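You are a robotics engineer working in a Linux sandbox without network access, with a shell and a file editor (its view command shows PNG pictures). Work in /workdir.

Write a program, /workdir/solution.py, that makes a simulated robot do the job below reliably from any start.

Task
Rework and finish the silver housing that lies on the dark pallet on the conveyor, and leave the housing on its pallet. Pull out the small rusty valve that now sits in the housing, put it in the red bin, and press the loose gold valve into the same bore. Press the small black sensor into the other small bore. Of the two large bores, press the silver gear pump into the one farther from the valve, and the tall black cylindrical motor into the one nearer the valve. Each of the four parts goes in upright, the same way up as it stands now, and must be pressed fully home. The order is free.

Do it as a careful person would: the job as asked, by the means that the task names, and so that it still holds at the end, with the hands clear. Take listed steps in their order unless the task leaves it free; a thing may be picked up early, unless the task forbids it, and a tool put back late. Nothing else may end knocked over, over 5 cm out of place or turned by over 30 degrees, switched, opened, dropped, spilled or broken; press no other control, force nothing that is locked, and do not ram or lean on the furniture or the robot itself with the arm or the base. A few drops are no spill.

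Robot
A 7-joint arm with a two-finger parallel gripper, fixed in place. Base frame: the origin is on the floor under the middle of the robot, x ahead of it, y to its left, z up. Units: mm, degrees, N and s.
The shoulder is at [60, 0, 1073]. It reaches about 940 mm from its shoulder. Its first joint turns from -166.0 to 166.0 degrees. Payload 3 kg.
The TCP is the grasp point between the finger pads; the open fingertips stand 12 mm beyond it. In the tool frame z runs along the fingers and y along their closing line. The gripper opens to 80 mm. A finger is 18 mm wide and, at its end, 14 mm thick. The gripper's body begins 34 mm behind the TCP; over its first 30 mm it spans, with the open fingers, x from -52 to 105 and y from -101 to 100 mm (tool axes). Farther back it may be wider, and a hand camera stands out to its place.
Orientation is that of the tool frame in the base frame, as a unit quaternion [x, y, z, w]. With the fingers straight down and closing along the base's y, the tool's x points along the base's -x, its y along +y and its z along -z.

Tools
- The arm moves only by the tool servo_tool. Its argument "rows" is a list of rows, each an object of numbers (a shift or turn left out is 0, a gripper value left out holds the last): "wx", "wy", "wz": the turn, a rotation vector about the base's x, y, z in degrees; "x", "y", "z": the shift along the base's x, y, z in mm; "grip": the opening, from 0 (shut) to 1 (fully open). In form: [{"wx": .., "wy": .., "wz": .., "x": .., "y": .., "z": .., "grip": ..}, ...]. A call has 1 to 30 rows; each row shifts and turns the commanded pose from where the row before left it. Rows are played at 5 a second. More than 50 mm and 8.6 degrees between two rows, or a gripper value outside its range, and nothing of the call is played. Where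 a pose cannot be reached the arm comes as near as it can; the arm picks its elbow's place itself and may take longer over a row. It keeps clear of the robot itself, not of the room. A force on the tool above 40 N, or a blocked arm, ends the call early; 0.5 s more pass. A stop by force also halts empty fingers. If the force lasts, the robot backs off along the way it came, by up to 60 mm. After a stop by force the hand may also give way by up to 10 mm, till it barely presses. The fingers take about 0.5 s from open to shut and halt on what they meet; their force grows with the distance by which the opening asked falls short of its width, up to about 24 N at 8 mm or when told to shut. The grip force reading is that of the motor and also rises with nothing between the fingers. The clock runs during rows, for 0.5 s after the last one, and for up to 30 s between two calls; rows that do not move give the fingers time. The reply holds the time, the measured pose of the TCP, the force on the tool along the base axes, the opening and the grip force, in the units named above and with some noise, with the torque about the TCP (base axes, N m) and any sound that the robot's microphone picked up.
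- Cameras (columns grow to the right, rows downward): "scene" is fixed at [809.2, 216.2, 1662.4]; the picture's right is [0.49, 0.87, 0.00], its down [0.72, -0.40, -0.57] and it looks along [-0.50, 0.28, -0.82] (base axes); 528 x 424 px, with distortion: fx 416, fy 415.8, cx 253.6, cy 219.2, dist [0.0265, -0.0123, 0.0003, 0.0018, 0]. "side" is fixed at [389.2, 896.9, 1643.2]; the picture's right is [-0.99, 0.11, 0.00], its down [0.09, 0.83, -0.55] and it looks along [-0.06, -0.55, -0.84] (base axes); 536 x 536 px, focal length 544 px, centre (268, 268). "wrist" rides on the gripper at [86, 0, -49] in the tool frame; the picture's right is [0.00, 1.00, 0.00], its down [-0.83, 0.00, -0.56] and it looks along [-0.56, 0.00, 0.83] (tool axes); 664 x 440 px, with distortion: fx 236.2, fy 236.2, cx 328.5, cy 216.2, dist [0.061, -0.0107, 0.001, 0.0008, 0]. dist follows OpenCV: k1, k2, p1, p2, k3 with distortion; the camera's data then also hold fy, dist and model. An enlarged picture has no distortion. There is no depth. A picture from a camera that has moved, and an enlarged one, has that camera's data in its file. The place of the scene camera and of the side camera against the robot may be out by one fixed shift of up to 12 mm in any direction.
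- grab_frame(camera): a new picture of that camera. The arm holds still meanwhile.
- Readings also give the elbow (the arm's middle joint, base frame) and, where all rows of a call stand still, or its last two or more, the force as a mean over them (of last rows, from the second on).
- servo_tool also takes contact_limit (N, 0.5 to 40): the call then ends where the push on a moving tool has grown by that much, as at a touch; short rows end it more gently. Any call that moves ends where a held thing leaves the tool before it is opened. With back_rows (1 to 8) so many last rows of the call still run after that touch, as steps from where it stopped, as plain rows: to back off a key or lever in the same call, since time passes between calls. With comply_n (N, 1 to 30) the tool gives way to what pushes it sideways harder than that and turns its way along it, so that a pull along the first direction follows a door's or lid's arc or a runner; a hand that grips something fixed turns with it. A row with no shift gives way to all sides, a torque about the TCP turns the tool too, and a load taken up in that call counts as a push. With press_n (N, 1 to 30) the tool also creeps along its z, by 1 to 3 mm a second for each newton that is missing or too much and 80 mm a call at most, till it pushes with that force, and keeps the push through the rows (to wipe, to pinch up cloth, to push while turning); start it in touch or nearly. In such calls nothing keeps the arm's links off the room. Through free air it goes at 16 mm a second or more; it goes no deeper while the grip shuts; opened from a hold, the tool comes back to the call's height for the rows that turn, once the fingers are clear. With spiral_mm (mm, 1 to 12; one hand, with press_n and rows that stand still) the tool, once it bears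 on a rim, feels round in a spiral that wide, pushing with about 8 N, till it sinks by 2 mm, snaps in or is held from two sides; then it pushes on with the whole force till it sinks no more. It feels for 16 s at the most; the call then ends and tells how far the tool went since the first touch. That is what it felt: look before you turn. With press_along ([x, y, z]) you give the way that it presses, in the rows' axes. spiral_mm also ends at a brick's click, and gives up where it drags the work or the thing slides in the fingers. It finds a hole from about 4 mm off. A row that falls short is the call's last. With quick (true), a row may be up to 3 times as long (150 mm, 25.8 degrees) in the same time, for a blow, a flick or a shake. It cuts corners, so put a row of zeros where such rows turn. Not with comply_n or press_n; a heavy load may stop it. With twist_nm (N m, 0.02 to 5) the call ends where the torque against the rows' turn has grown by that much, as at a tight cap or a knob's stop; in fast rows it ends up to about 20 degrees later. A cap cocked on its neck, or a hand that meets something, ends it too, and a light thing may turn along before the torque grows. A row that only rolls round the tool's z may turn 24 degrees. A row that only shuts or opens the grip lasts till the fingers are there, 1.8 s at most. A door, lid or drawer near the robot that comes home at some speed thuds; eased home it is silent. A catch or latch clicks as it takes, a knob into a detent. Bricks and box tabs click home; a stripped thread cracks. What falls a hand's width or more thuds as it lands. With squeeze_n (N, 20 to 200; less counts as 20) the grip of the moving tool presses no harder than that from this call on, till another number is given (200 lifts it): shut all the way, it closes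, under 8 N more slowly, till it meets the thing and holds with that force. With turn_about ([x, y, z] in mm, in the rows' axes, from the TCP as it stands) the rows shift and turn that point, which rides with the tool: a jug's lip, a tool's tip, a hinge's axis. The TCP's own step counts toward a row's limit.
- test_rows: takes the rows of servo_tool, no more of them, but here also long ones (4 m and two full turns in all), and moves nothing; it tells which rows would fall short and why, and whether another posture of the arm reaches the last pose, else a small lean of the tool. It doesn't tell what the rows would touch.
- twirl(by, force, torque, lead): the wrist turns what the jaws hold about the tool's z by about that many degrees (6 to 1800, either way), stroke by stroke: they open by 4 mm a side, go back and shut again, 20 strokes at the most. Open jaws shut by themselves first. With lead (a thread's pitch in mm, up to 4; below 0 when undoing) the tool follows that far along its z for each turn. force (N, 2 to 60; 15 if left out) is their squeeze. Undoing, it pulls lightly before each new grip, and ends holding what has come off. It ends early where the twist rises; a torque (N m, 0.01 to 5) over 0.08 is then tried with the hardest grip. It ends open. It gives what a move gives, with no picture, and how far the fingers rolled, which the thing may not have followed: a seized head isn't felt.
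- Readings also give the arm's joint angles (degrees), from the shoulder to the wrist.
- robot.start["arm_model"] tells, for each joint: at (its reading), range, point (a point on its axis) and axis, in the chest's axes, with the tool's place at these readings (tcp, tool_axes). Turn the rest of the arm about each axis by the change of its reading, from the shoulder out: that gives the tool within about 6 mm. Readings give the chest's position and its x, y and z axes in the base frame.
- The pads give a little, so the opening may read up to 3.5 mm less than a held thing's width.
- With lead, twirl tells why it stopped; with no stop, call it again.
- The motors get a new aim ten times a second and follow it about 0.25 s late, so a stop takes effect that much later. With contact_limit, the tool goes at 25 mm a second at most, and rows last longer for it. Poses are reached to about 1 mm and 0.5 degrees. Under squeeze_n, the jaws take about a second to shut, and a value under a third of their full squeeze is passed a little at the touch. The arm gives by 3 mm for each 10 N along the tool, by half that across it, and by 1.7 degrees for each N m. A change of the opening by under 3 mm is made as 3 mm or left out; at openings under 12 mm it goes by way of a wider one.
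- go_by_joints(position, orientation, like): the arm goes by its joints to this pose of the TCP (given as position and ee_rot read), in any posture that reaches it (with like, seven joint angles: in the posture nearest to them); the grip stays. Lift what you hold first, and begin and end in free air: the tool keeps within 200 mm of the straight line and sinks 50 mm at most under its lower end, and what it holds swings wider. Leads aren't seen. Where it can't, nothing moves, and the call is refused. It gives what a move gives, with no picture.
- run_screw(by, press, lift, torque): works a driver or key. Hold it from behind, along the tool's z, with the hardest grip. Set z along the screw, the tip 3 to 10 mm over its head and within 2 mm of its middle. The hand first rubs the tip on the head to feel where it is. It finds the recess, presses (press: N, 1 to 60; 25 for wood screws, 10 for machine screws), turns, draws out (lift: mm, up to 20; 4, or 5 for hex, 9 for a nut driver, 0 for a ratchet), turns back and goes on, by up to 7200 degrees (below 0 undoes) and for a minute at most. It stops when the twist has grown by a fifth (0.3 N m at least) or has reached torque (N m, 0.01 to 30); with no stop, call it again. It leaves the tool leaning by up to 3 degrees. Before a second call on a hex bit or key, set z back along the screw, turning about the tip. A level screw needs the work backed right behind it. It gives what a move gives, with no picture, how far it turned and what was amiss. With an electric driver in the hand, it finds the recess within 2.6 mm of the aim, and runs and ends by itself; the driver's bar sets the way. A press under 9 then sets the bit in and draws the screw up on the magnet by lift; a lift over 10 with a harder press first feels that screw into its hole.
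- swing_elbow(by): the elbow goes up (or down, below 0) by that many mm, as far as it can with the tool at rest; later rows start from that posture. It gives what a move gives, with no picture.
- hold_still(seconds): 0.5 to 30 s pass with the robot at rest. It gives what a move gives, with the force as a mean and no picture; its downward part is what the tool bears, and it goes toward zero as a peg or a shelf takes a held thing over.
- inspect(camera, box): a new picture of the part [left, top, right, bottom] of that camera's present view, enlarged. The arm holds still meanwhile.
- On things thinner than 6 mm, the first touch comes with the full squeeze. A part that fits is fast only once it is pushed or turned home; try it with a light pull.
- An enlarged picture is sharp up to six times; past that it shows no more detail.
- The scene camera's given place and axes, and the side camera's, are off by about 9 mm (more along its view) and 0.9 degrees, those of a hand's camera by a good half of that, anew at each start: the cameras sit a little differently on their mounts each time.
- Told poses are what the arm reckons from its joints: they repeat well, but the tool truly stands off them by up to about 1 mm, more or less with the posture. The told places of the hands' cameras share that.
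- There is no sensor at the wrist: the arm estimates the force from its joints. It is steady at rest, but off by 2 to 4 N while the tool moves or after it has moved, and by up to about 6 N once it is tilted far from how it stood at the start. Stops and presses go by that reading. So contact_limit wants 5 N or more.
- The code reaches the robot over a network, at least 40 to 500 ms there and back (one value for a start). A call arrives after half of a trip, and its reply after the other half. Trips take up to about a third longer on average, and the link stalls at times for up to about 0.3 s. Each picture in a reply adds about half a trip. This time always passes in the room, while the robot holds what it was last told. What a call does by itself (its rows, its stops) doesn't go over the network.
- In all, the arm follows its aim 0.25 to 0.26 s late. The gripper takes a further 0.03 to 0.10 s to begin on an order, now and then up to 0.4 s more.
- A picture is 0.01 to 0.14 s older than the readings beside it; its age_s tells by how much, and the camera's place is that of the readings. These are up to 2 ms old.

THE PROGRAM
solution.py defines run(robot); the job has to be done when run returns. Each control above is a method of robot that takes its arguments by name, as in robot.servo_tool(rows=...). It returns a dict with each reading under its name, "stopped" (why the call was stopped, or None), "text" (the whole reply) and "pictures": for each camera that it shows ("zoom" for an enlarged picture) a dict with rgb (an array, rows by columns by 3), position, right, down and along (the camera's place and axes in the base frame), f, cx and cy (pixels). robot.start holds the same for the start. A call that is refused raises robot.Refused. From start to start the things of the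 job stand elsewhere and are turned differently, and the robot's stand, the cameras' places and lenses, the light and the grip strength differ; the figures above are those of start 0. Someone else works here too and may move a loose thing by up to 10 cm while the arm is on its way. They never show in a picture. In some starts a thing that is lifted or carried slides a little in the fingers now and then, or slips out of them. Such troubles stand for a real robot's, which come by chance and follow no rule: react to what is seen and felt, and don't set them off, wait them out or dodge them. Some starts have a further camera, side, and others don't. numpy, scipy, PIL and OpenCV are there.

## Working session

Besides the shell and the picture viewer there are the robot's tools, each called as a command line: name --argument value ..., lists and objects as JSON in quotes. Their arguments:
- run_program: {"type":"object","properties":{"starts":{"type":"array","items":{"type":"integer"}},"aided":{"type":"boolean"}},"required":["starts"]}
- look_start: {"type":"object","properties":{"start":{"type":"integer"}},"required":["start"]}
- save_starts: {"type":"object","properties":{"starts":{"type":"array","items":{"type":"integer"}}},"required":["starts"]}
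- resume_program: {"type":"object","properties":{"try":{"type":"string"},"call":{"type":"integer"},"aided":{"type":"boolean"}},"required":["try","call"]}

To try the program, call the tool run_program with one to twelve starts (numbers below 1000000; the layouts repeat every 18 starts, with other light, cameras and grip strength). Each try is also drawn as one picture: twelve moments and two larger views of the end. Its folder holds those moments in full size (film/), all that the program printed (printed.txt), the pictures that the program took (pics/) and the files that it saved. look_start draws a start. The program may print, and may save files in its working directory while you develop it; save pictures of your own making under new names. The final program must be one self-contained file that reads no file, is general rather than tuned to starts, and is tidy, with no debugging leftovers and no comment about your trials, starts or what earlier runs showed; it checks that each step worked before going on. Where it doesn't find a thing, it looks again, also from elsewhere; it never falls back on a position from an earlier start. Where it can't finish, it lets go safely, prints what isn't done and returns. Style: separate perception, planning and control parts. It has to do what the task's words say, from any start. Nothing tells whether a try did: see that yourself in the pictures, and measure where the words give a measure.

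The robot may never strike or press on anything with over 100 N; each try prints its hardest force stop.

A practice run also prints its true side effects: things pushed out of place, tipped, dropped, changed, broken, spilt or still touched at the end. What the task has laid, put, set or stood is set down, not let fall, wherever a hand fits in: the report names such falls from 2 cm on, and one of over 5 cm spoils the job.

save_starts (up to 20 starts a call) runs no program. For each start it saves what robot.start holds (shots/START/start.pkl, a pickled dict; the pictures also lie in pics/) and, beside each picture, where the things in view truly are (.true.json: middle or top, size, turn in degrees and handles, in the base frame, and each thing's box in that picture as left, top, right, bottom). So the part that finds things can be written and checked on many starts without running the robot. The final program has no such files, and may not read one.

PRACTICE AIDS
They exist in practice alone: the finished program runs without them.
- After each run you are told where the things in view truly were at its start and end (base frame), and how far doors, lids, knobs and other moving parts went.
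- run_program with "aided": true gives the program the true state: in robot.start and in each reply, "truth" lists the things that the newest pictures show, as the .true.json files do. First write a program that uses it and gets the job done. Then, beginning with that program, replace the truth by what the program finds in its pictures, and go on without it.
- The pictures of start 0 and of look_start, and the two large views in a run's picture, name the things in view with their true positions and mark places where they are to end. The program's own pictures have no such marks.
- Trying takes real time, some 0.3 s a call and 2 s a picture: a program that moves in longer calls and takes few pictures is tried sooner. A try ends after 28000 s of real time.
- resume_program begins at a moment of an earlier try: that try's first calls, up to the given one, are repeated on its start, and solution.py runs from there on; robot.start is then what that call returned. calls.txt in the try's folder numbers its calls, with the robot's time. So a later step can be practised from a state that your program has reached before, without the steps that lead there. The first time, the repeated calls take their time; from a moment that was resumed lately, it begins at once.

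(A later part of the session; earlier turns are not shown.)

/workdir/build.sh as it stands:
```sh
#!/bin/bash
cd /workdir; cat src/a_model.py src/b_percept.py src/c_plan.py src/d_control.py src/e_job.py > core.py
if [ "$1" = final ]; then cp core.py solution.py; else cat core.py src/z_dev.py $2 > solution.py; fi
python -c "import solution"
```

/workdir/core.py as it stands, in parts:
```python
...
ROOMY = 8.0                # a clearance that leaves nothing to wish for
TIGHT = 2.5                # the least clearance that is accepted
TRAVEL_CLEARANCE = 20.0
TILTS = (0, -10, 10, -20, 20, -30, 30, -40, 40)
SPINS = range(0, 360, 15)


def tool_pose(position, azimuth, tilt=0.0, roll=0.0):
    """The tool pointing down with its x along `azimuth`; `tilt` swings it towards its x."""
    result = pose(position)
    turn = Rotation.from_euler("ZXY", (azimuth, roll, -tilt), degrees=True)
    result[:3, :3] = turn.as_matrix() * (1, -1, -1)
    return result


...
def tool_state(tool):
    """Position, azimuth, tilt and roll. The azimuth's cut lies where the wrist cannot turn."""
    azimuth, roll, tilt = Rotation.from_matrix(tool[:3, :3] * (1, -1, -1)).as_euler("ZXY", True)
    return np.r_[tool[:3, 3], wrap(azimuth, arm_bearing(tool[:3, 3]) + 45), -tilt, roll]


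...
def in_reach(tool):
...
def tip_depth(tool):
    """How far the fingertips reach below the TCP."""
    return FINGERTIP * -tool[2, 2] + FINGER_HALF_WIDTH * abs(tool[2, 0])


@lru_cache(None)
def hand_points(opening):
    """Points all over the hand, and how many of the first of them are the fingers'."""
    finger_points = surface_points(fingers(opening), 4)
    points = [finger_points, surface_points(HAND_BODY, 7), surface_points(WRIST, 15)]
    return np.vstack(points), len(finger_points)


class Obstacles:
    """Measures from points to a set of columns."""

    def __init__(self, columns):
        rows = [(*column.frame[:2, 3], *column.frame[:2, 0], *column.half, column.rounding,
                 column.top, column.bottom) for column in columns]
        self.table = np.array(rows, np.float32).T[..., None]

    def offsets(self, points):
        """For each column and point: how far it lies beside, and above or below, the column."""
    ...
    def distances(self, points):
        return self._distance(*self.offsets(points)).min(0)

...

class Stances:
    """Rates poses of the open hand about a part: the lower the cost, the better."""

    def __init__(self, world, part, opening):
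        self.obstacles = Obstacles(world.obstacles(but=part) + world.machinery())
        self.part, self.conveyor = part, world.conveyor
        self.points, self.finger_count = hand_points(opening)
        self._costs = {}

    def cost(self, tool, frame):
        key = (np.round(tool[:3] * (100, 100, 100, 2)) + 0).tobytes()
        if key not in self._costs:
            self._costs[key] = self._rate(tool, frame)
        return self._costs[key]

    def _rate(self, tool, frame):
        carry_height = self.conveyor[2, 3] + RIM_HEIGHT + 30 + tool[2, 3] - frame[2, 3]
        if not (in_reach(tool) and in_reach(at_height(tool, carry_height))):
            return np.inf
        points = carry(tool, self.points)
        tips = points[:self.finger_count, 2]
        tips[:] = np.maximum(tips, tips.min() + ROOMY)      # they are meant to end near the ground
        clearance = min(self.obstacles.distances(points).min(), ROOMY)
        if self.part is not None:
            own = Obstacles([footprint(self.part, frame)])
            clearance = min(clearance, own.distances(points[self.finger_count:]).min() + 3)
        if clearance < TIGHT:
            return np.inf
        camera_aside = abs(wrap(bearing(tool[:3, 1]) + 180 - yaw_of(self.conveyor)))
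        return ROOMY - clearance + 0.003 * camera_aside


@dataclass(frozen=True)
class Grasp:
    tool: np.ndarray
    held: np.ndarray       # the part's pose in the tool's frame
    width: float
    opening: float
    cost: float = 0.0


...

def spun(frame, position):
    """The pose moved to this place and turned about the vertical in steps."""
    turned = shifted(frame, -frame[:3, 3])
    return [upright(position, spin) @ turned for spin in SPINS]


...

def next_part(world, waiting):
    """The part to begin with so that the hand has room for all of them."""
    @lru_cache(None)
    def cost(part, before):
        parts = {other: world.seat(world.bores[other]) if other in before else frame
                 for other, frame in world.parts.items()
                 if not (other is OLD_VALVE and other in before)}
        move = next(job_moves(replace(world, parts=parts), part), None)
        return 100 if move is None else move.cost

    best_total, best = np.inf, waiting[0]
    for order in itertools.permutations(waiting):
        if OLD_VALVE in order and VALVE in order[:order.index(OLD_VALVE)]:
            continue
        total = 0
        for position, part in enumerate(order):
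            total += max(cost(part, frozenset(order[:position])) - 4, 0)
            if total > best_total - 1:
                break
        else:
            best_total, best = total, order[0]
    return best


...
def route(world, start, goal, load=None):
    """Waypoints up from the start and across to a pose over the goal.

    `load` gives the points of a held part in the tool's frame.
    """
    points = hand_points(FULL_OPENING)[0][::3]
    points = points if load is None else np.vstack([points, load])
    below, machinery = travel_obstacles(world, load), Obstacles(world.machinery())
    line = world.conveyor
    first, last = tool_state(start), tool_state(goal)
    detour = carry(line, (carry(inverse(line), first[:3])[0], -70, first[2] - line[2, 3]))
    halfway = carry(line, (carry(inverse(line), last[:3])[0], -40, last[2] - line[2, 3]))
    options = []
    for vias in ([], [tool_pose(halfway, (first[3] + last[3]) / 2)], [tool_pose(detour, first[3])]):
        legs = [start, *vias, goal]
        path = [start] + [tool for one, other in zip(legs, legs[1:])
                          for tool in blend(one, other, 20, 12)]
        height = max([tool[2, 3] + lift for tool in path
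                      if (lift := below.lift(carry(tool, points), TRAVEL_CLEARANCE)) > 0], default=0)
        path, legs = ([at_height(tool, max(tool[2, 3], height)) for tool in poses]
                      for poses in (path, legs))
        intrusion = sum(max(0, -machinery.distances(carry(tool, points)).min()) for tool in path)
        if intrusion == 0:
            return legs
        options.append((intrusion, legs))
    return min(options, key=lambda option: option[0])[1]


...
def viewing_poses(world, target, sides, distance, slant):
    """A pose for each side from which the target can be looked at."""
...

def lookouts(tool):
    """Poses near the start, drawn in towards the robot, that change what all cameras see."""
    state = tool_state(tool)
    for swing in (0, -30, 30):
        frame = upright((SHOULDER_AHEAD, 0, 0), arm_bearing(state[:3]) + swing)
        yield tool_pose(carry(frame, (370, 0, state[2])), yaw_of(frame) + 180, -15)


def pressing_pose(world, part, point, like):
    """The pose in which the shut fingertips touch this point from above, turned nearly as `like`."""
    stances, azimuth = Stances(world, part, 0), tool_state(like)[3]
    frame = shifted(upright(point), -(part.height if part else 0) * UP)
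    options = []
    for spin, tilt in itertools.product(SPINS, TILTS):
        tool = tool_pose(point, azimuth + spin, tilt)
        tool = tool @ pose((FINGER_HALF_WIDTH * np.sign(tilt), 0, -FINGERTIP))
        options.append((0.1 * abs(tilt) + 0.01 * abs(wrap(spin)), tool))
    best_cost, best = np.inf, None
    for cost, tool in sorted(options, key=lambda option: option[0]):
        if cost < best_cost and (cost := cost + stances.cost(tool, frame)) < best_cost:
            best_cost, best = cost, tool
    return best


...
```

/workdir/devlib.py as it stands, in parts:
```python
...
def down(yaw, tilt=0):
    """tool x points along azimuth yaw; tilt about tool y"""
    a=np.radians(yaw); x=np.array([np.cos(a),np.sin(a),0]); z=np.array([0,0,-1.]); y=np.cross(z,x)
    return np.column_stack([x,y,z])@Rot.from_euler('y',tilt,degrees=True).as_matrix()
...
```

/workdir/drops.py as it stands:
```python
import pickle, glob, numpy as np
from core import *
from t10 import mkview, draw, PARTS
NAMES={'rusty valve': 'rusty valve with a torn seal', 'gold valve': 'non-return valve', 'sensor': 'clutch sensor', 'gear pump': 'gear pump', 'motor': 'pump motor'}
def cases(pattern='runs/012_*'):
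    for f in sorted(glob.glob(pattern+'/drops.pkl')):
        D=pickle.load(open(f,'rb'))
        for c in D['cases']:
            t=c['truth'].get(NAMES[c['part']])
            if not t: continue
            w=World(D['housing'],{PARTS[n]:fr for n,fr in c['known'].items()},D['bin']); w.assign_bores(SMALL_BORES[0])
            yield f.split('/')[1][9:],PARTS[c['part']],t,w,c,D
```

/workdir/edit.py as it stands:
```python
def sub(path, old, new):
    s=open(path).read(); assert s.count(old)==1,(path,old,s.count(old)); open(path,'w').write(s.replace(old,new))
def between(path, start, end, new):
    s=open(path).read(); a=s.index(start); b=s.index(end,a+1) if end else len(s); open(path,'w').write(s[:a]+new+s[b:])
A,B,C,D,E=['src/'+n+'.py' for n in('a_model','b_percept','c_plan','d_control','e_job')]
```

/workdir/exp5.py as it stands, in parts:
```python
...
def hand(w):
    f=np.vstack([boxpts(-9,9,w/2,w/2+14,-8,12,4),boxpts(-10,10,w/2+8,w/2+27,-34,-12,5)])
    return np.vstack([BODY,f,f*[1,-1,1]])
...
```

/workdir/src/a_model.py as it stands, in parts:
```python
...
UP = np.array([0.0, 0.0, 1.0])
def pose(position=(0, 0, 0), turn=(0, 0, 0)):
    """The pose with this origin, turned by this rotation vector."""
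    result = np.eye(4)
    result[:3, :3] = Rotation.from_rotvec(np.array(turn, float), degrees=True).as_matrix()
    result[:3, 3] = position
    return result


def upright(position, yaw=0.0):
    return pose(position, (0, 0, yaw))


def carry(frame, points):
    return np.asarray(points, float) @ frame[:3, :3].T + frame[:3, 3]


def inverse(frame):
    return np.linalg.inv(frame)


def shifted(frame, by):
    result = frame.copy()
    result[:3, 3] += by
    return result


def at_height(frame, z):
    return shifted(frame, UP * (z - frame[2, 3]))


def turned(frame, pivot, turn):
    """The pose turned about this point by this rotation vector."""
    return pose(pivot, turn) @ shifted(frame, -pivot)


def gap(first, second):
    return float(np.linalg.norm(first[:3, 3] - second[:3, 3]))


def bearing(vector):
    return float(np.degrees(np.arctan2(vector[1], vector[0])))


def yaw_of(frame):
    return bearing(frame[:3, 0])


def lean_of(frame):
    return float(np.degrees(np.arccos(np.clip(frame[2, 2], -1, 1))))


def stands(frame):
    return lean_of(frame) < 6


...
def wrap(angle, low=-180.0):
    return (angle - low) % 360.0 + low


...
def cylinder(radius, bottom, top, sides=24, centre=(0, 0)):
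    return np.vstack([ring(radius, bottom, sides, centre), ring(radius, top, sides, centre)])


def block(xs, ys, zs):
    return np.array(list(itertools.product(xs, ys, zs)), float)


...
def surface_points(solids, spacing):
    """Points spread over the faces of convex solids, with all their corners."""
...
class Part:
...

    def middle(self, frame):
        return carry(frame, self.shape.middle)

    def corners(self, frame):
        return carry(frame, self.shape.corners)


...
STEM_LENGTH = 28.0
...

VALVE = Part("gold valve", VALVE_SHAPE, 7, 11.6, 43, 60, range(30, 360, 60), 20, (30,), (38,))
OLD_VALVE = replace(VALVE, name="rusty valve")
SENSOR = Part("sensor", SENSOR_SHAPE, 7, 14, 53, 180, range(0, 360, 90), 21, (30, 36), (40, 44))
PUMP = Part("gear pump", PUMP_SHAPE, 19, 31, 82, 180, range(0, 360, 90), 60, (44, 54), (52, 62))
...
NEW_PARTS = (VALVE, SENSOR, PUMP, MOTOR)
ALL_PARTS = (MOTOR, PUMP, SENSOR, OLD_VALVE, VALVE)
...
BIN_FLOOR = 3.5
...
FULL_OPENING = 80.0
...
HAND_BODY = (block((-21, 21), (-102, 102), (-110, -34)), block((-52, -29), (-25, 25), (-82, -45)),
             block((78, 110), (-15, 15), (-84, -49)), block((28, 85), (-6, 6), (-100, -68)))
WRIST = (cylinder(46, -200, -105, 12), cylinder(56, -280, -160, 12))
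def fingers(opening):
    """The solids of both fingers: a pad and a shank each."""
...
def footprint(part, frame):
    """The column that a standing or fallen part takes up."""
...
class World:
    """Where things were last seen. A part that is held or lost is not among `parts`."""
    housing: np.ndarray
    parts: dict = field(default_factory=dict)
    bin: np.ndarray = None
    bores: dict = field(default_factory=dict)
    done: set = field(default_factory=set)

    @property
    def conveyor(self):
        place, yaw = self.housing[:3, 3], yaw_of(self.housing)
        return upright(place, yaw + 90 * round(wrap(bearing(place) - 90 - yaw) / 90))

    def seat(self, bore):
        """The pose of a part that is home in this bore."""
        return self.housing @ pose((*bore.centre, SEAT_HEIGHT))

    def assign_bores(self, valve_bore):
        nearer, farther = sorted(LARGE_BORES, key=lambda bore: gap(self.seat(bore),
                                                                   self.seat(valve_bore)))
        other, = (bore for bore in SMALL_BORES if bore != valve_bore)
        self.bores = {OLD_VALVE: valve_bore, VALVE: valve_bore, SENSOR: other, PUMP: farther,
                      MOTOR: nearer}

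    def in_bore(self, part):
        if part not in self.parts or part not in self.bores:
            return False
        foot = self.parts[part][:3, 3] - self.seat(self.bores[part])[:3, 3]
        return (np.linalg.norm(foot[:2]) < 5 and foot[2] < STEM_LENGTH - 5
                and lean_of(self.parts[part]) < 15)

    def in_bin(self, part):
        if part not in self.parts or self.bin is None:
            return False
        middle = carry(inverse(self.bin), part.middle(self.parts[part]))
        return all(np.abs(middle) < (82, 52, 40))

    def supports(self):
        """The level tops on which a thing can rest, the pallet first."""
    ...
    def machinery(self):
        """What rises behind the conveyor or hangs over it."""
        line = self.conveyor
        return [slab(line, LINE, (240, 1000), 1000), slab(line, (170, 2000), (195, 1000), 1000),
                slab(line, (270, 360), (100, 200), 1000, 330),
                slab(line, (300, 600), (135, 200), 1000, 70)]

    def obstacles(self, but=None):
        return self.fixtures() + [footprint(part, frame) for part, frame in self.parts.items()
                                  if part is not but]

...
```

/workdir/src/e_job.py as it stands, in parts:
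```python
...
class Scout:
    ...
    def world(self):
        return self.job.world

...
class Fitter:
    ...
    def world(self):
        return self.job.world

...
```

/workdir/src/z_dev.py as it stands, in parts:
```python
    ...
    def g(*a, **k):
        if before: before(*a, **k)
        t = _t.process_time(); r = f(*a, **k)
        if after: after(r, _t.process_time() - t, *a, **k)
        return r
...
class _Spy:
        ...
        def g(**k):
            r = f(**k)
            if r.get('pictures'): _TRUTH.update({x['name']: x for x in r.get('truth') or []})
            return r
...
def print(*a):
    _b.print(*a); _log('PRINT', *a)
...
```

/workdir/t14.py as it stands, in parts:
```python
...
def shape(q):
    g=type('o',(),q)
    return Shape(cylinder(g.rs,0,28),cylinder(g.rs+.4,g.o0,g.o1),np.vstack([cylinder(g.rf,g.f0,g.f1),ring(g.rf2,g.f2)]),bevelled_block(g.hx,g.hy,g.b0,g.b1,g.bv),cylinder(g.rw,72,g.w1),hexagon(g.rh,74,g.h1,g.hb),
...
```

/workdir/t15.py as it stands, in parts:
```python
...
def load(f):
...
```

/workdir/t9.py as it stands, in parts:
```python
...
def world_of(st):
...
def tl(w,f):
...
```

```bash
cd /workdir && python - <<'E'
from edit import *
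sub(A,'''    def middle(self, frame):
        return carry(frame, self.shape.middle)
''','''    @property
    def opening(self):
        return min(round(2 * self.radius + 12), FULL_OPENING)

    @cached_property
    def skin(self):
        """Points all over a plain stem and head."""
        return surface_points([cylinder(self.stem_radius, 0, STEM_LENGTH, 12),
                               cylinder(self.radius, STEM_LENGTH, self.height, 12)], self.radius / 3)

    def middle(self, frame):
        return carry(frame, self.shape.middle)
''')
sub(C,'''TILTS = (0, -10, 10, -20, 20, -30, 30, -40, 40)
''','''TILTS = (0, -10, 10, -20, 20, -30, 30, -40, 40)
STEEP_TILTS = (0, -20, 20, -35, 35, 45, 55)
MOST_TILT = 62.0
PALM = 34.0                # the hand's body begins this far behind the TCP
BITES = {12.0: 0.0, 7.5: 0.5, 4.5: 2.0}    # how far the fingertips pass a lying axis, and the cost
''')
between(C,'class Stances:','def spun(frame','''class Stances:
    """Rates poses of the hand about a part: the lower the cost, the better."""

    def __init__(self, world, part):
        self.obstacles = Obstacles(world.obstacles(but=part) + world.machinery())
        self.conveyor = world.conveyor
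        self._costs = {}

    def cost(self, tool, opening):
        key = (np.round(tool[:3] * (100, 100, 100, 2)) + 0).tobytes(), opening
        if key not in self._costs:
            self._costs[key] = self._rate(tool, opening)
        return self._costs[key]

    def _rate(self, tool, opening):
        if not (in_reach(tool) and in_reach(shifted(tool, 70 * UP))):
            return np.inf
        finger_points, body_points = (carry(tool, points) for points in hand_points(opening))
        if self.obstacles.distances(finger_points).min() < 1:
            return np.inf
        heights = finger_points[:, 2]
        heights[:] = np.maximum(heights, heights.min() + ROOMY)      # they may end near the ground
        clearance = self.obstacles.distances(np.vstack([finger_points, body_points])).min()
        if clearance < TIGHT:
            return np.inf
        camera_aside = abs(wrap(bearing(tool[:3, 1]) + 180 - yaw_of(self.conveyor)))
        return max(ROOMY - clearance, 0) + 0.003 * camera_aside


@dataclass(frozen=True)
class Grasp:
    tool: np.ndarray
    held: np.ndarray       # the part's pose in the tool's frame, once the fingers are shut
    width: float
    opening: float
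    cost: float = 0.0

    def loosened(self, part):
        """The opening at which the part is let go."""
        return max(part.opening, min(self.width + 12, FULL_OPENING))


@dataclass(frozen=True)
class Move:
    grasp: Grasp
    target: np.ndarray     # the part's pose at the end
    cost: float

    @property
    def release(self):
        return self.target @ inverse(self.grasp.held)


def standing_grasps(part, frame):
    """Ways to take a standing part by its head."""
    for closing, tilt, (rank, tips) in itertools.product(part.closings, TILTS,
                                                         enumerate(part.tip_heights)):
        tool = tool_pose(frame[:3, 3], yaw_of(frame) + closing + 90, tilt)
        tool = shifted(tool, UP * (tips + tip_depth(tool)))
        yield Grasp(tool, inverse(tool) @ frame, part.width, part.opening, 0.06 * abs(tilt) + rank)


def fallen_holds(part, frame, closing):
    """Where fingers that close along this direction can take a fallen part, which they square up.

    Gives the point on its axis, its pose and width in the fingers, and a cost.
    """
    axis = frame[:3, 2]
    skew = np.degrees(np.arcsin(np.clip(axis @ closing, -1, 1)))
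    if abs(skew) > 80:
        yield part.middle(frame), frame, part.height, 3.0
    elif abs(skew) < 46:
        hinge = np.cross(closing, axis) / np.cos(np.radians(skew))
        holds = [(station, part.width, 0.5 * rank) for rank, station in enumerate(part.stations)]
        for station, width, cost in (*holds, (STEM_LENGTH / 2, 2 * part.stem_radius, 4.0)):
            point = carry(frame, station * UP)
            yield point, turned(frame, point, skew * hinge), width, cost + 0.15 * abs(skew)


def fallen_grasps(part, frame):
    """Ways to take a part that lies, leans or is upside down."""
    skin = carry(frame, part.skin)
    for spin in SPINS:
        level = tool_pose((0, 0, 0), bearing(frame[:3, 2]) + spin)
        for (point, squared, width, cost), tilt, bite in itertools.product(
                fallen_holds(part, frame, level[:3, 1]), STEEP_TILTS, BITES):
            tool = tool_pose(point, yaw_of(level), tilt)
            tool = shifted(tool, UP * (tip_depth(tool) - bite))
            ahead, aside, below = ((skin - point) @ level[:3, :3]).T
            passed = (np.abs(ahead) < 11 + 0.25 * abs(tilt)) & (below < bite + 3)
            span = 2 * np.abs(aside[passed]).max()
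            if span < FULL_OPENING - 8:
                yield Grasp(tool, inverse(tool) @ squared, width,
                            min(5 * round(span / 5 + 2), FULL_OPENING),
                            cost + BITES[bite] + 0.03 * abs(tilt))


def grasps(world, part):
    """The grasps for which the hand has room where the part is."""
    frame, stances = world.parts[part], Stances(world, part)
    found = []
    for grasp in (standing_grasps if stands(frame) else fallen_grasps)(part, frame):
        palm_room = PALM + part.corners(grasp.held)[:, 2].min()
        if palm_room > 2 and (cost := stances.cost(grasp.tool, grasp.opening)) < np.inf:
            found.append(replace(grasp, cost=grasp.cost + cost + max(5 - palm_room, 0)))
    return found


''')
between(C,'def spun(frame','def next_part(','''def spun(part, frame, ground):
    """Poses like this one that rest on this point, turned about the vertical in steps."""
    rise = part.middle(frame)[2] - part.corners(frame)[:, 2].min()
    moved = shifted(frame, ground + rise * UP - part.middle(frame))
    return [turned(moved, ground, spin * UP) for spin in SPINS]


def room_for(part, frame, columns):
    """Whether the part can come down to this pose between these columns."""
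    points = carry(frame, part.skin)
    points[:, 2] = np.maximum(points[:, 2], points[:, 2].min() + 4)
    return not columns or Obstacles(columns).distances(points).min() > 1


def seat_targets(world, part, frame):
    seat = upright(world.seat(world.bores[part])[:3, 3], yaw_of(frame))
    others = [footprint(other, place) for other, place in world.parts.items()
              if other is not part and not (other in world.done or stands(place))]
    if not room_for(part, seat, others) or part is VALVE and world.in_bore(OLD_VALVE):
        return []
    return [(target, 0.0) for target in spun(part, seat, seat[:3, 3])]


def bin_targets(world, part, frame):
    """Poses on the bin's floor, and a little over it in case the hand cannot get down."""
    spots = block((-50, -35, -20, 0, 25), (-15, 0, 15), (0, 6, 14, 28))
    return [(target, 0.7 * spot[2] + 0.01 * np.linalg.norm(spot[:2])) for spot in spots
            for target in spun(part, frame, carry(world.bin, spot + BIN_FLOOR * UP))]


def job_targets(world, part, frame):
    return (bin_targets if part is OLD_VALVE else seat_targets)(world, part, frame)


def standing_targets(world, part, frame):
    """Poses in which the part stands free on the pallet."""
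    columns, targets = world.obstacles(but=part), []
    for spot in carry(world.conveyor, block(range(-100, 101, 25), (-104, 104), (0,))):
        if room_for(part, upright(spot), columns):
            targets += [(target, 0.002 * gap(target, frame))
                        for target in spun(part, upright(spot, yaw_of(frame)), spot)]
    return targets


def lying_targets(world, part, frame):
    """Poses on the pallet from which a fallen part can be taken so as to set it upright."""
    if stands(frame):
        return []
    columns, stances, targets = world.obstacles(but=part), Stances(world, part), []
    if lean_of(frame) < 135:
        flats = [turned(frame, frame[:3, 3], (90 - lean_of(frame))
                        * upright((0, 0, 0), bearing(frame[:3, 2]))[:3, 1])]
    else:
        flats = [pose(turn=(0, 90, 0)) @ pose(turn=roll * UP) for roll in range(0, 360, 90)]
    spots = carry(world.conveyor, block(range(-90, 91, 45), (-115, -100, 100, 115), (0,)))
    for flat, spot in itertools.product(flats, spots):
        for target in spun(part, flat, spot):
            tool = tool_pose(carry(target, part.stations[0] * UP), bearing(-target[:3, 2]), 45)
            cost = stances.cost(shifted(tool, 9 * UP), part.opening)
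            if cost < np.inf and room_for(part, target, columns):
                targets.append((target, cost + 0.002 * gap(target, frame)))
    return targets


def moves(world, part, options, targets):
    """The ways to bring a part to one of the targets by one of the grasps, cheapest first."""
    if not targets:
        return
    stances, queue = Stances(world, part), []
    frames, penalties = map(np.array, zip(*targets))
    for number, grasp in enumerate(options):
        axes = (frames @ inverse(grasp.held))[:, :3, :3]
        tilts = np.degrees(np.arccos(np.clip(-axes[:, 2, 2], -1, 1)))
        turns = np.arccos(np.clip(((axes * grasp.tool[:3, :3]).sum((1, 2)) - 1) / 2, -1, 1))
        least = grasp.cost + penalties + 0.5 * turns + 0.1 * np.maximum(tilts - 40, 0)
        queue += [(least[index], False, number, index)
                  for index in np.flatnonzero((tilts < MOST_TILT) & (np.abs(axes[:, 2, 1]) < 0.3))]
    heapq.heapify(queue)
    while queue:
        cost, rated, number, index = heapq.heappop(queue)
        move = Move(options[number], frames[index], cost)
        if rated:
            yield move
        elif (place := stances.cost(move.release, move.grasp.loosened(part))) < np.inf:
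            twist = abs(tool_state(move.release)[3] - tool_state(move.grasp.tool)[3])
            heapq.heappush(queue, (cost + place + 0.003 * twist, True, number, index))


''')
between(C,'def next_part(','    best_total, best = np.inf','''def next_part(world, waiting):
    """A fallen part, or else the part to begin with so that the hand has room for all of them."""
    @lru_cache(None)
    def cost(part, before):
        parts = {other: world.seat(world.bores[other]) if other in before else frame
                 for other, frame in world.parts.items()
                 if not (other is OLD_VALVE and other in before)}
        later = replace(world, parts=parts)
        options = moves(later, part, grasps(later, part), job_targets(later, part, parts[part]))
        return next((move.cost for move in options), 100)

    for part in waiting:
        if not stands(world.parts[part]) or part is not OLD_VALVE and world.in_bore(part):
            return part
''')
between(C,'@lru_cache(None)\ndef hand_points','class Obstacles:','''@lru_cache(None)
def hand_points(opening):
    """Points all over the fingers, and over the rest of the hand."""
    body = np.vstack([surface_points(HAND_BODY, 7), surface_points(WRIST, 15)])
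    return surface_points(fingers(opening), 4), body


''')
sub(C,'points = hand_points(FULL_OPENING)[0][::3]','points = np.vstack(hand_points(FULL_OPENING))[::3]')
sub(C,'points = hand_points(FULL_OPENING)[0]\n','points = np.vstack(hand_points(FULL_OPENING))\n')
sub(C,'''    stances, azimuth = Stances(world, part, 0), tool_state(like)[3]
    frame = shifted(upright(point), -(part.height if part else 0) * UP)
''','''    stances, azimuth = Stances(world, part), tool_state(like)[3]
''')
sub(C,'(cost := cost + stances.cost(tool, frame)) < best_cost','(cost := cost + stances.cost(shifted(tool, 2 * UP), 0)) < best_cost')
sub(C,'def lookouts(tool):','''def survey_poses(world):
    """Views that between them show the pallet and the way to the bin from several sides."""
    to_bin = carry(inverse(world.conveyor), world.bin[:3, 3])[0]
    views = ((0, -60, 320, 25), (0, 0, 330, 30), (0, 90, 320, 25), (0.6 * to_bin, 45, 300, 25),
             (to_bin, 0, 300, 25))
    return [tool for along, side, distance, slant in views
            for tool in viewing_poses(world, carry(world.conveyor, (along, 0, 0)), [side], distance,
                                      slant)]


def resting_points(world, part):
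    """Where the middle of a fallen part may be."""
    points = carry(world.conveyor, block(range(-450, 600, 4), range(-170, 280, 4), (0,)))
    points = dropped(world, points)
    return np.vstack([points + height * UP
                      for height in np.arange(part.radius - 4, part.height / 2 + 30, 4)])


def dropped(world, points):
    """The points moved up or down onto the highest support there."""
    aside, above = Obstacles(world.supports()).offsets(points)
    return points - np.outer(np.where(aside <= 0, above, 1000).min(0), UP)


def lookouts(tool):''')
E
./build.sh dev && cat > t17.py <<'E'
from drops import *
from t9 import tl
import time,sys,pickle
np.set_printoptions(suppress=True, precision=0)
F={i:f for k in (0,1) for i,s,f in pickle.load(open(f'fallen{k}.pkl','rb'))}
def ladder(w,p):
    t0=time.time(); G=grasps(w,p); t1=time.time()
    for T in (job_targets,standing_targets,lying_targets):
        m=next(moves(w,p,G,T(w,p,w.parts[p])),None)
        if m: break
    return len(G),T.__name__,m,(t1-t0,time.time()-t1)
if __name__=='__main__':
  for i,(s,p,t,w,c,D) in enumerate(cases()):
    if i not in F: continue
    w.parts[p]=F[i]; g=inverse(w.conveyor)@F[i]
    print(s,p.name,p.middle(g),'lean %.0f head %.0f'%(lean_of(g),bearing(g[:3,2])),len(w.parts))
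    for k in range(3):
        n,T,m,ts=ladder(w,p)
        print('     ',n,T,m and (round(m.cost,1),m.grasp.width,m.grasp.opening,tl(w,m.grasp.tool),tl(w,m.release)),'%.0f+%.0fs'%ts,flush=True)
        if not m or T=='job_targets': break
        w.parts[p]=m.target
E
export OMP_NUM_THREADS=1; python t17.py | sed 's/np.float64//g'
```

```text
20 rusty valve [258.  18. -58.] lean 81 head 151 5
      0 lying_targets None 1+0s
20 sensor [72. 89. 10.] lean 90 head -42 4
      5 lying_targets ((16.2), 14, 65, '[63 97 14 az228 t-0]', '[89 -88 19 az228 t-0]') 0+0s
      370 job_targets ((3.6), 21, 40, '[91 -114 16 az408 t55]', '[-0 -34 62 az408 t-35]') 1+0s
20 gold valve [101. 114.   8.] lean 83 head 52 3
      72 lying_targets ((2.1), 20, 35, '[111 127 15 az187 t-0]', '[107 -113 14 az142 t7]') 0+0s
      137 job_targets ((6.9), 20, 35, '[106 -113 17 az142 t45]', '[53 -40 60 az187 t-45]') 0+0s
20 gear pump [ 58. 183.  21.] lean 61 head -108 1
      49 job_targets ((2.9), 60, 70, '[55 174 29 az388 t45]', '[-44 7 75 az377 t-16]') 0+0s
23 rusty valve [226. -44. -58.] lean 84 head -149 5
      6 job_targets ((21.0), 14, 60, '[233 -40 -51 az391 t-0]', '[513 -17 -47 az226 t2]') 0+2s
23 gold valve [ 35. -43.  30.] lean 81 head 113 4
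      0 lying_targets None 0+0s
23 motor [440.  22. -37.] lean 90 head -93 1
      0 lying_targets None 0+0s
24 rusty valve [268. -35. -54.] lean 84 head -100 5
      0 lying_targets None 0+0s
27 rusty valve [124. -28. -45.] lean 0 head 0 5
      0 lying_targets None 0+0s
29 rusty valve [ 95. -34.  33.] lean 0 head 0 5
      16 job_targets ((0.9), 20, 35, '[95 -34 54 az138 t-0]', '[280 -40 -20 az138 t-0]') 0+0s
29 sensor [  -9. -135.   11.] lean 90 head -148 3
      302 job_targets ((3.9), 21, 40, '[-21 -142 18 az347 t45]', '[7 -34 62 az328 t-45]') 1+0s
29 gold valve [109.  82.   9.] lean 84 head -45 1
      30 job_targets ((13.0), 20, 75, '[121 70 17 az136 t55]', '[55 -40 61 az196 t-27]') 0+0s
30 rusty valve [373. -42. -53.] lean 84 head -56 5
      0 lying_targets None 0+0s
34 rusty valve [384.  32. -53.] lean 84 head 157 5
      0 lying_targets None 0+0s
35 rusty valve [120. -55. -58.] lean 84 head -100 5
      0 lying_targets None 0+0s
35 gear pump [ -58. -142.   28.] lean 90 head -92 3
      174 job_targets ((4.3), 60, 70, '[-59 -163 31 az403 t55]', '[-43 5 84 az304 t-35]') 0+0s
35 gold valve [66. 85. 20.] lean 180 head -4 1
      117 lying_targets None 0+1s
```

```bash
cd /workdir && cat > t18.py <<'E'
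"""synthetic fallen poses: how many can be recovered?"""
from t9 import *
from t17 import ladder
import copy
np.set_printoptions(suppress=True, precision=0)
def make():
    rng=np.random.default_rng(1); out=[]
    for st in range(18):
        w,d=world_of(st); waiting=[OLD_VALVE,*NEW_PARTS]
        while waiting:
            p=next_part(w,waiting); m=next(moves(w,p,grasps(w,p),job_targets(w,p,w.parts[p])))
            a,b=w.parts[p][:3,3],m.target[:3,3]; n=0
            for k in range(300):
                q=a+rng.uniform()*(b-a)+rng.normal(0,25,3); q=dropped(w,q[None])[0]
                lean=84 if p in (VALVE,OLD_VALVE) else 90
                f=spun(p,pose(turn=UP*rng.uniform(0,360))@pose(turn=(0,lean,0))@pose(turn=UP*(30 if lean==84 else 90)),q)[0]
                if p is SENSOR: f=at_height(f,q[2]+10)
                w2=replace(w,parts={**w.parts,p:f},done=set(w.done))
                cols=[c for c in w.obstacles(but=p) if c.top>q[2]+2]
                if room_for(p,f,cols) and not w2.in_bin(p):
                    out.append((st,p.name,{k.name:v for k,v in w2.parts.items()},[x.name for x in waiting])); n+=1
                    if n==(3 if p is OLD_VALVE else 2 if p in(VALVE,SENSOR) else 1): break
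            waiting.remove(p); w.parts[p]=m.target; w.done.add(p)
    pickle.dump(out,open('synth.pkl','wb'))
P={p.name:p for p in ALL_PARTS}
def solve(w,p):
    steps=[]
    for k in range(3):
        n,T,m,ts=ladder(w,p)
        if not m: return steps+['FAIL n%d'%n]
        steps.append('%s %.0f (%.0fs)'%(T[:3],m.cost,sum(ts)))
        if T=='job_targets': return steps
        w.parts[p]=m.target
    return steps+['FAIL loop']
if __name__=='__main__':
    if sys.argv[1]=='make': make(); sys.exit()
    for i,(st,n,parts,waiting) in enumerate(pickle.load(open('synth.pkl','rb'))):
        if i%2!=int(sys.argv[1]) or (len(sys.argv)>2 and n not in sys.argv[2:]): continue
        w,d=world_of(st); p=P[n]; w.parts={P[k]:v for k,v in parts.items()}; w.done={x for x in ALL_PARTS if x.name not in waiting}
        g=inverse(w.conveyor)@w.parts[p]; s=solve(w,p)
        if 'FAIL' in s[-1]:
            for o in NEW_PARTS:
                if o is not p and o.name in waiting and not (o is VALVE and w.in_bore(OLD_VALVE)): w.parts[o]=w.seat(w.bores[o]); w.done.add(o)
            s=['later']+solve(w,p)
        print(i,st,n,p.middle(g),'head %.0f'%bearing(g[:3,2]),'bin',carry(inverse(w.conveyor),w.bin[:3,3])[:2],s,flush=True)
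E
cat > ev.sh <<'E'
export OMP_NUM_THREADS=1; (python t18.py 0 "$@" > p.txt &  python t18.py 1 "$@" > s.txt; wait); cat p.txt s.txt | sort -n > m.txt
for n in "rusty valve" "gold valve" sensor "gear pump" motor; do echo "$n: $(grep -c "$n" m.txt) cases, $(grep "$n" m.txt | grep -c FAIL) fail, $(grep "$n" m.txt | grep -c lyi) relaid, $(grep "$n" m.txt | grep -c sta) stood"; done
E
export OMP_NUM_THREADS=1; time python t18.py make; time bash ev.sh
```

```text
rusty valve: 54 cases, 42 fail, 0 relaid, 0 stood
gold valve: 36 cases, 4 fail, 14 relaid, 5 stood
sensor: 36 cases, 4 fail, 26 relaid, 1 stood
gear pump: 18 cases, 0 fail, 3 relaid, 0 stood
motor: 18 cases, 4 fail, 9 relaid, 0 stood
real	1m24.942s
user	1m19.675s
sys	0m4.119s

real	1m16.290s
user	2m14.902s
sys	0m10.473s
```

```bash
cd /workdir && python - <<'E'
from edit import *
sub(C,'''STEEP_TILTS = (0, -20, 20, -35, 35, 45, 55)''','''STEEP_TILTS = (0, -7, 7, -20, 20, -35, 35, 45, 55)''')
sub(C,'''BITES = {12.0: 0.0, 7.5: 0.5, 4.5: 2.0}    # how far the fingertips pass a lying axis, and the cost
''','''# How far the fingertips pass the axis of a fallen part, and the cost of that.
BITES = {12.0: 0.0, 7.5: 0.5, 5.0: 2.0, 2.5: 5.0, -1.0: 14.0}
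''')
sub(C,'''TIGHT = 2.5                # the least clearance that is accepted
''','''TIGHT = 2.5                # a clearance that is accepted only for want of a better
''')
sub(C,'''        if clearance < TIGHT:
            return np.inf
''','''        if clearance < 1:
            return np.inf
''')
sub(C,'return max(ROOMY - clearance, 0) + 0.003 * camera_aside','return max(ROOMY - clearance, 0) + 4 * max(TIGHT - clearance, 0) + 0.003 * camera_aside')
sub(A,'(30,), (38,))','(30,), (38, 33, 44))')
sub(A,'(30, 36), (40, 44))','(30, 36), (40, 45, 34))')
E
./build.sh dev; time bash ev.sh; grep FAIL m.txt; grep rusty m.txt | grep -v FAIL
```

```text
rusty valve: 54 cases, 28 fail, 0 relaid, 0 stood
gold valve: 36 cases, 2 fail, 10 relaid, 3 stood
sensor: 36 cases, 2 fail, 23 relaid, 4 stood
gear pump: 18 cases, 0 fail, 1 relaid, 0 stood
motor: 18 cases, 3 fail, 10 relaid, 0 stood
10 1 rusty valve [185. -34. -57.] head -32 bin [361.  -1.] ['later', 'FAIL n0']
27 3 rusty valve [145.   3. -57.] head 133 bin [302.  36.] ['later', 'FAIL n0']
28 3 rusty valve [146.  27. -57.] head 59 bin [302.  36.] ['later', 'FAIL n0']
29 3 rusty valve [156.   0. -57.] head 121 bin [302.  36.] ['later', 'FAIL n0']
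38 4 rusty valve [157. -36. -57.] head -167 bin [406.   7.] ['later', 'FAIL n0']
45 5 rusty valve [159.   8. -57.] head 78 bin [492.   4.] ['later', 'FAIL n0']
54 6 rusty valve [145. -43. -57.] head 80 bin [232.   5.] ['later', 'FAIL n0']
55 6 rusty valve [159. -16. -57.] head -113 bin [232.   5.] ['later', 'FAIL n0']
56 6 rusty valve [148. -29. -57.] head -27 bin [232.   5.] ['later', 'FAIL n0']
63 7 rusty valve [194. -67. -57.] head -179 bin [348.  -6.] ['later', 'FAIL n0']
64 7 rusty valve [175. -29. -57.] head -51 bin [348.  -6.] ['later', 'FAIL n0']
72 8 rusty valve [259.  42. -57.] head -19 bin [340.  -3.] ['later', 'FAIL n0']
74 8 rusty valve [158.  17. -57.] head -70 bin [340.  -3.] ['later', 'FAIL n0']
81 9 rusty valve [158. -33. -57.] head -135 bin [337.  27.] ['later', 'FAIL n0']
82 9 rusty valve [158. -43. -57.] head -170 bin [337.  27.] ['later', 'FAIL n0']
90 10 rusty valve [152. -42. -57.] head -69 bin [249.  -9.] ['later', 'FAIL n0']
94 10 gold valve [59. 86.  9.] head 165 bin [249.  -9.] ['later', 'FAIL n0']
99 11 rusty valve [155. -51. -57.] head 28 bin [280.  -0.] ['later', 'FAIL n0']
100 11 rusty valve [179. -49. -57.] head 36 bin [280.  -0.] ['later', 'FAIL n0']
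101 11 rusty valve [155. -51. -57.] head 51 bin [280.  -0.] ['later', 'FAIL n0']
107 11 motor [-72. 122.  31.] head 6 bin [280.  -0.] ['later', 'FAIL n0']
108 12 rusty valve [136.  -7. -57.] head 91 bin [349.  -6.] ['later', 'FAIL n0']
117 13 rusty valve [151.   9. -57.] head 126 bin [325.  -0.] ['later', 'FAIL n0']
118 13 rusty valve [150. -30. -57.] head -166 bin [325.  -0.] ['later', 'FAIL n0']
119 13 rusty valve [153. -37. -57.] head -33 bin [325.  -0.] ['later', 'FAIL n0']
122 13 sensor [ -4. 106.  10.] head 61 bin [325.  -0.] ['later', 'FAIL n0']
125 13 motor [-68. 109.  31.] head 6 bin [325.  -0.] ['later', 'FAIL n0']
128 14 rusty valve [189. -63. -57.] head -142 bin [391. -24.] ['later', 'FAIL n0']
137 15 rusty valve [147.  63. -57.] head -97 bin [234.  -1.] ['later', 'FAIL n0']
138 15 gold valve [ 28. -37.  33.] head -75 bin [234.  -1.] ['later', 'FAIL n0']
143 15 motor [-68. 120.  31.] head -153 bin [234.  -1.] ['later', 'FAIL n0']
146 16 rusty valve [163. -45. -57.] head -33 bin [437.  22.] ['later', 'FAIL n0']
154 17 rusty valve [151. -33. -57.] head -72 bin [259.  10.] ['later', 'FAIL n0']
155 17 rusty valve [148. -58. -57.] head -51 bin [259.  10.] ['later', 'FAIL n0']
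158 17 sensor [-5. 91. 10.] head -179 bin [259.  10.] ['later', 'FAIL n0']
0 0 rusty valve [169.  17. -57.] head 157 bin [292.  18.] ['job 20 (2s)']
1 0 rusty valve [155. -11. -57.] head 139 bin [292.  18.] ['job 39 (2s)']
2 0 rusty valve [181.  29. -57.] head 31 bin [292.  18.] ['job 27 (1s)']
9 1 rusty valve [193. -22. -57.] head 19 bin [361.  -1.] ['job 14 (7s)']
11 1 rusty valve [244.  10. -57.] head 33 bin [361.  -1.] ['job 16 (1s)']
18 2 rusty valve [179.   3. -57.] head -24 bin [405.   0.] ['job 14 (5s)']
19 2 rusty valve [269.  15. -57.] head -14 bin [405.   0.] ['job 16 (2s)']
20 2 rusty valve [200.  -8. -57.] head 29 bin [405.   0.] ['job 13 (9s)']
36 4 rusty valve [271.  -1. -57.] head 119 bin [406.   7.] ['job 12 (8s)']
37 4 rusty valve [246.  -0. -57.] head -92 bin [406.   7.] ['job 12 (13s)']
46 5 rusty valve [341. -66. -57.] head -77 bin [492.   4.] ['job 19 (1s)']
47 5 rusty valve [350. -14. -57.] head 119 bin [492.   4.] ['job 21 (3s)']
65 7 rusty valve [ 84. -30.  33.] head 78 bin [348.  -6.] ['job 24 (11s)']
73 8 rusty valve [216.  38. -57.] head 78 bin [340.  -3.] ['job 52 (2s)']
83 9 rusty valve [185. -12. -57.] head -50 bin [337.  27.] ['job 17 (2s)']
91 10 rusty valve [ 80. -16.  33.] head -25 bin [249.  -9.] ['job 10 (29s)']
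92 10 rusty valve [84. -7. 33.] head -128 bin [249.  -9.] ['job 17 (5s)']
109 12 rusty valve [198. -41. -57.] head 3 bin [349.  -6.] ['job 35 (3s)']
110 12 rusty valve [196.  -4. -57.] head -3 bin [349.  -6.] ['job 23 (19s)']
126 14 rusty valve [160.  18. -57.] head 7 bin [391. -24.] ['job 14 (3s)']
127 14 rusty valve [220.   8. -57.] head -15 bin [391. -24.] ['job 14 (5s)']
135 15 rusty valve [202.  97.  -7.] head -25 bin [234.  -1.] ['job 23 (7s)']
136 15 rusty valve [118. -34.   9.] head 101 bin [234.  -1.] ['job 29 (6s)']
144 16 rusty valve [238. -54. -57.] head -131 bin [437.  22.] ['job 16 (11s)']
145 16 rusty valve [202. -24. -57.] head -117 bin [437.  22.] ['job 28 (6s)']
153 17 rusty valve [118. -31.   9.] head 99 bin [259.  10.] ['job 27 (6s)']
real	3m43.203s
user	6m36.689s
sys	0m4.927s
```

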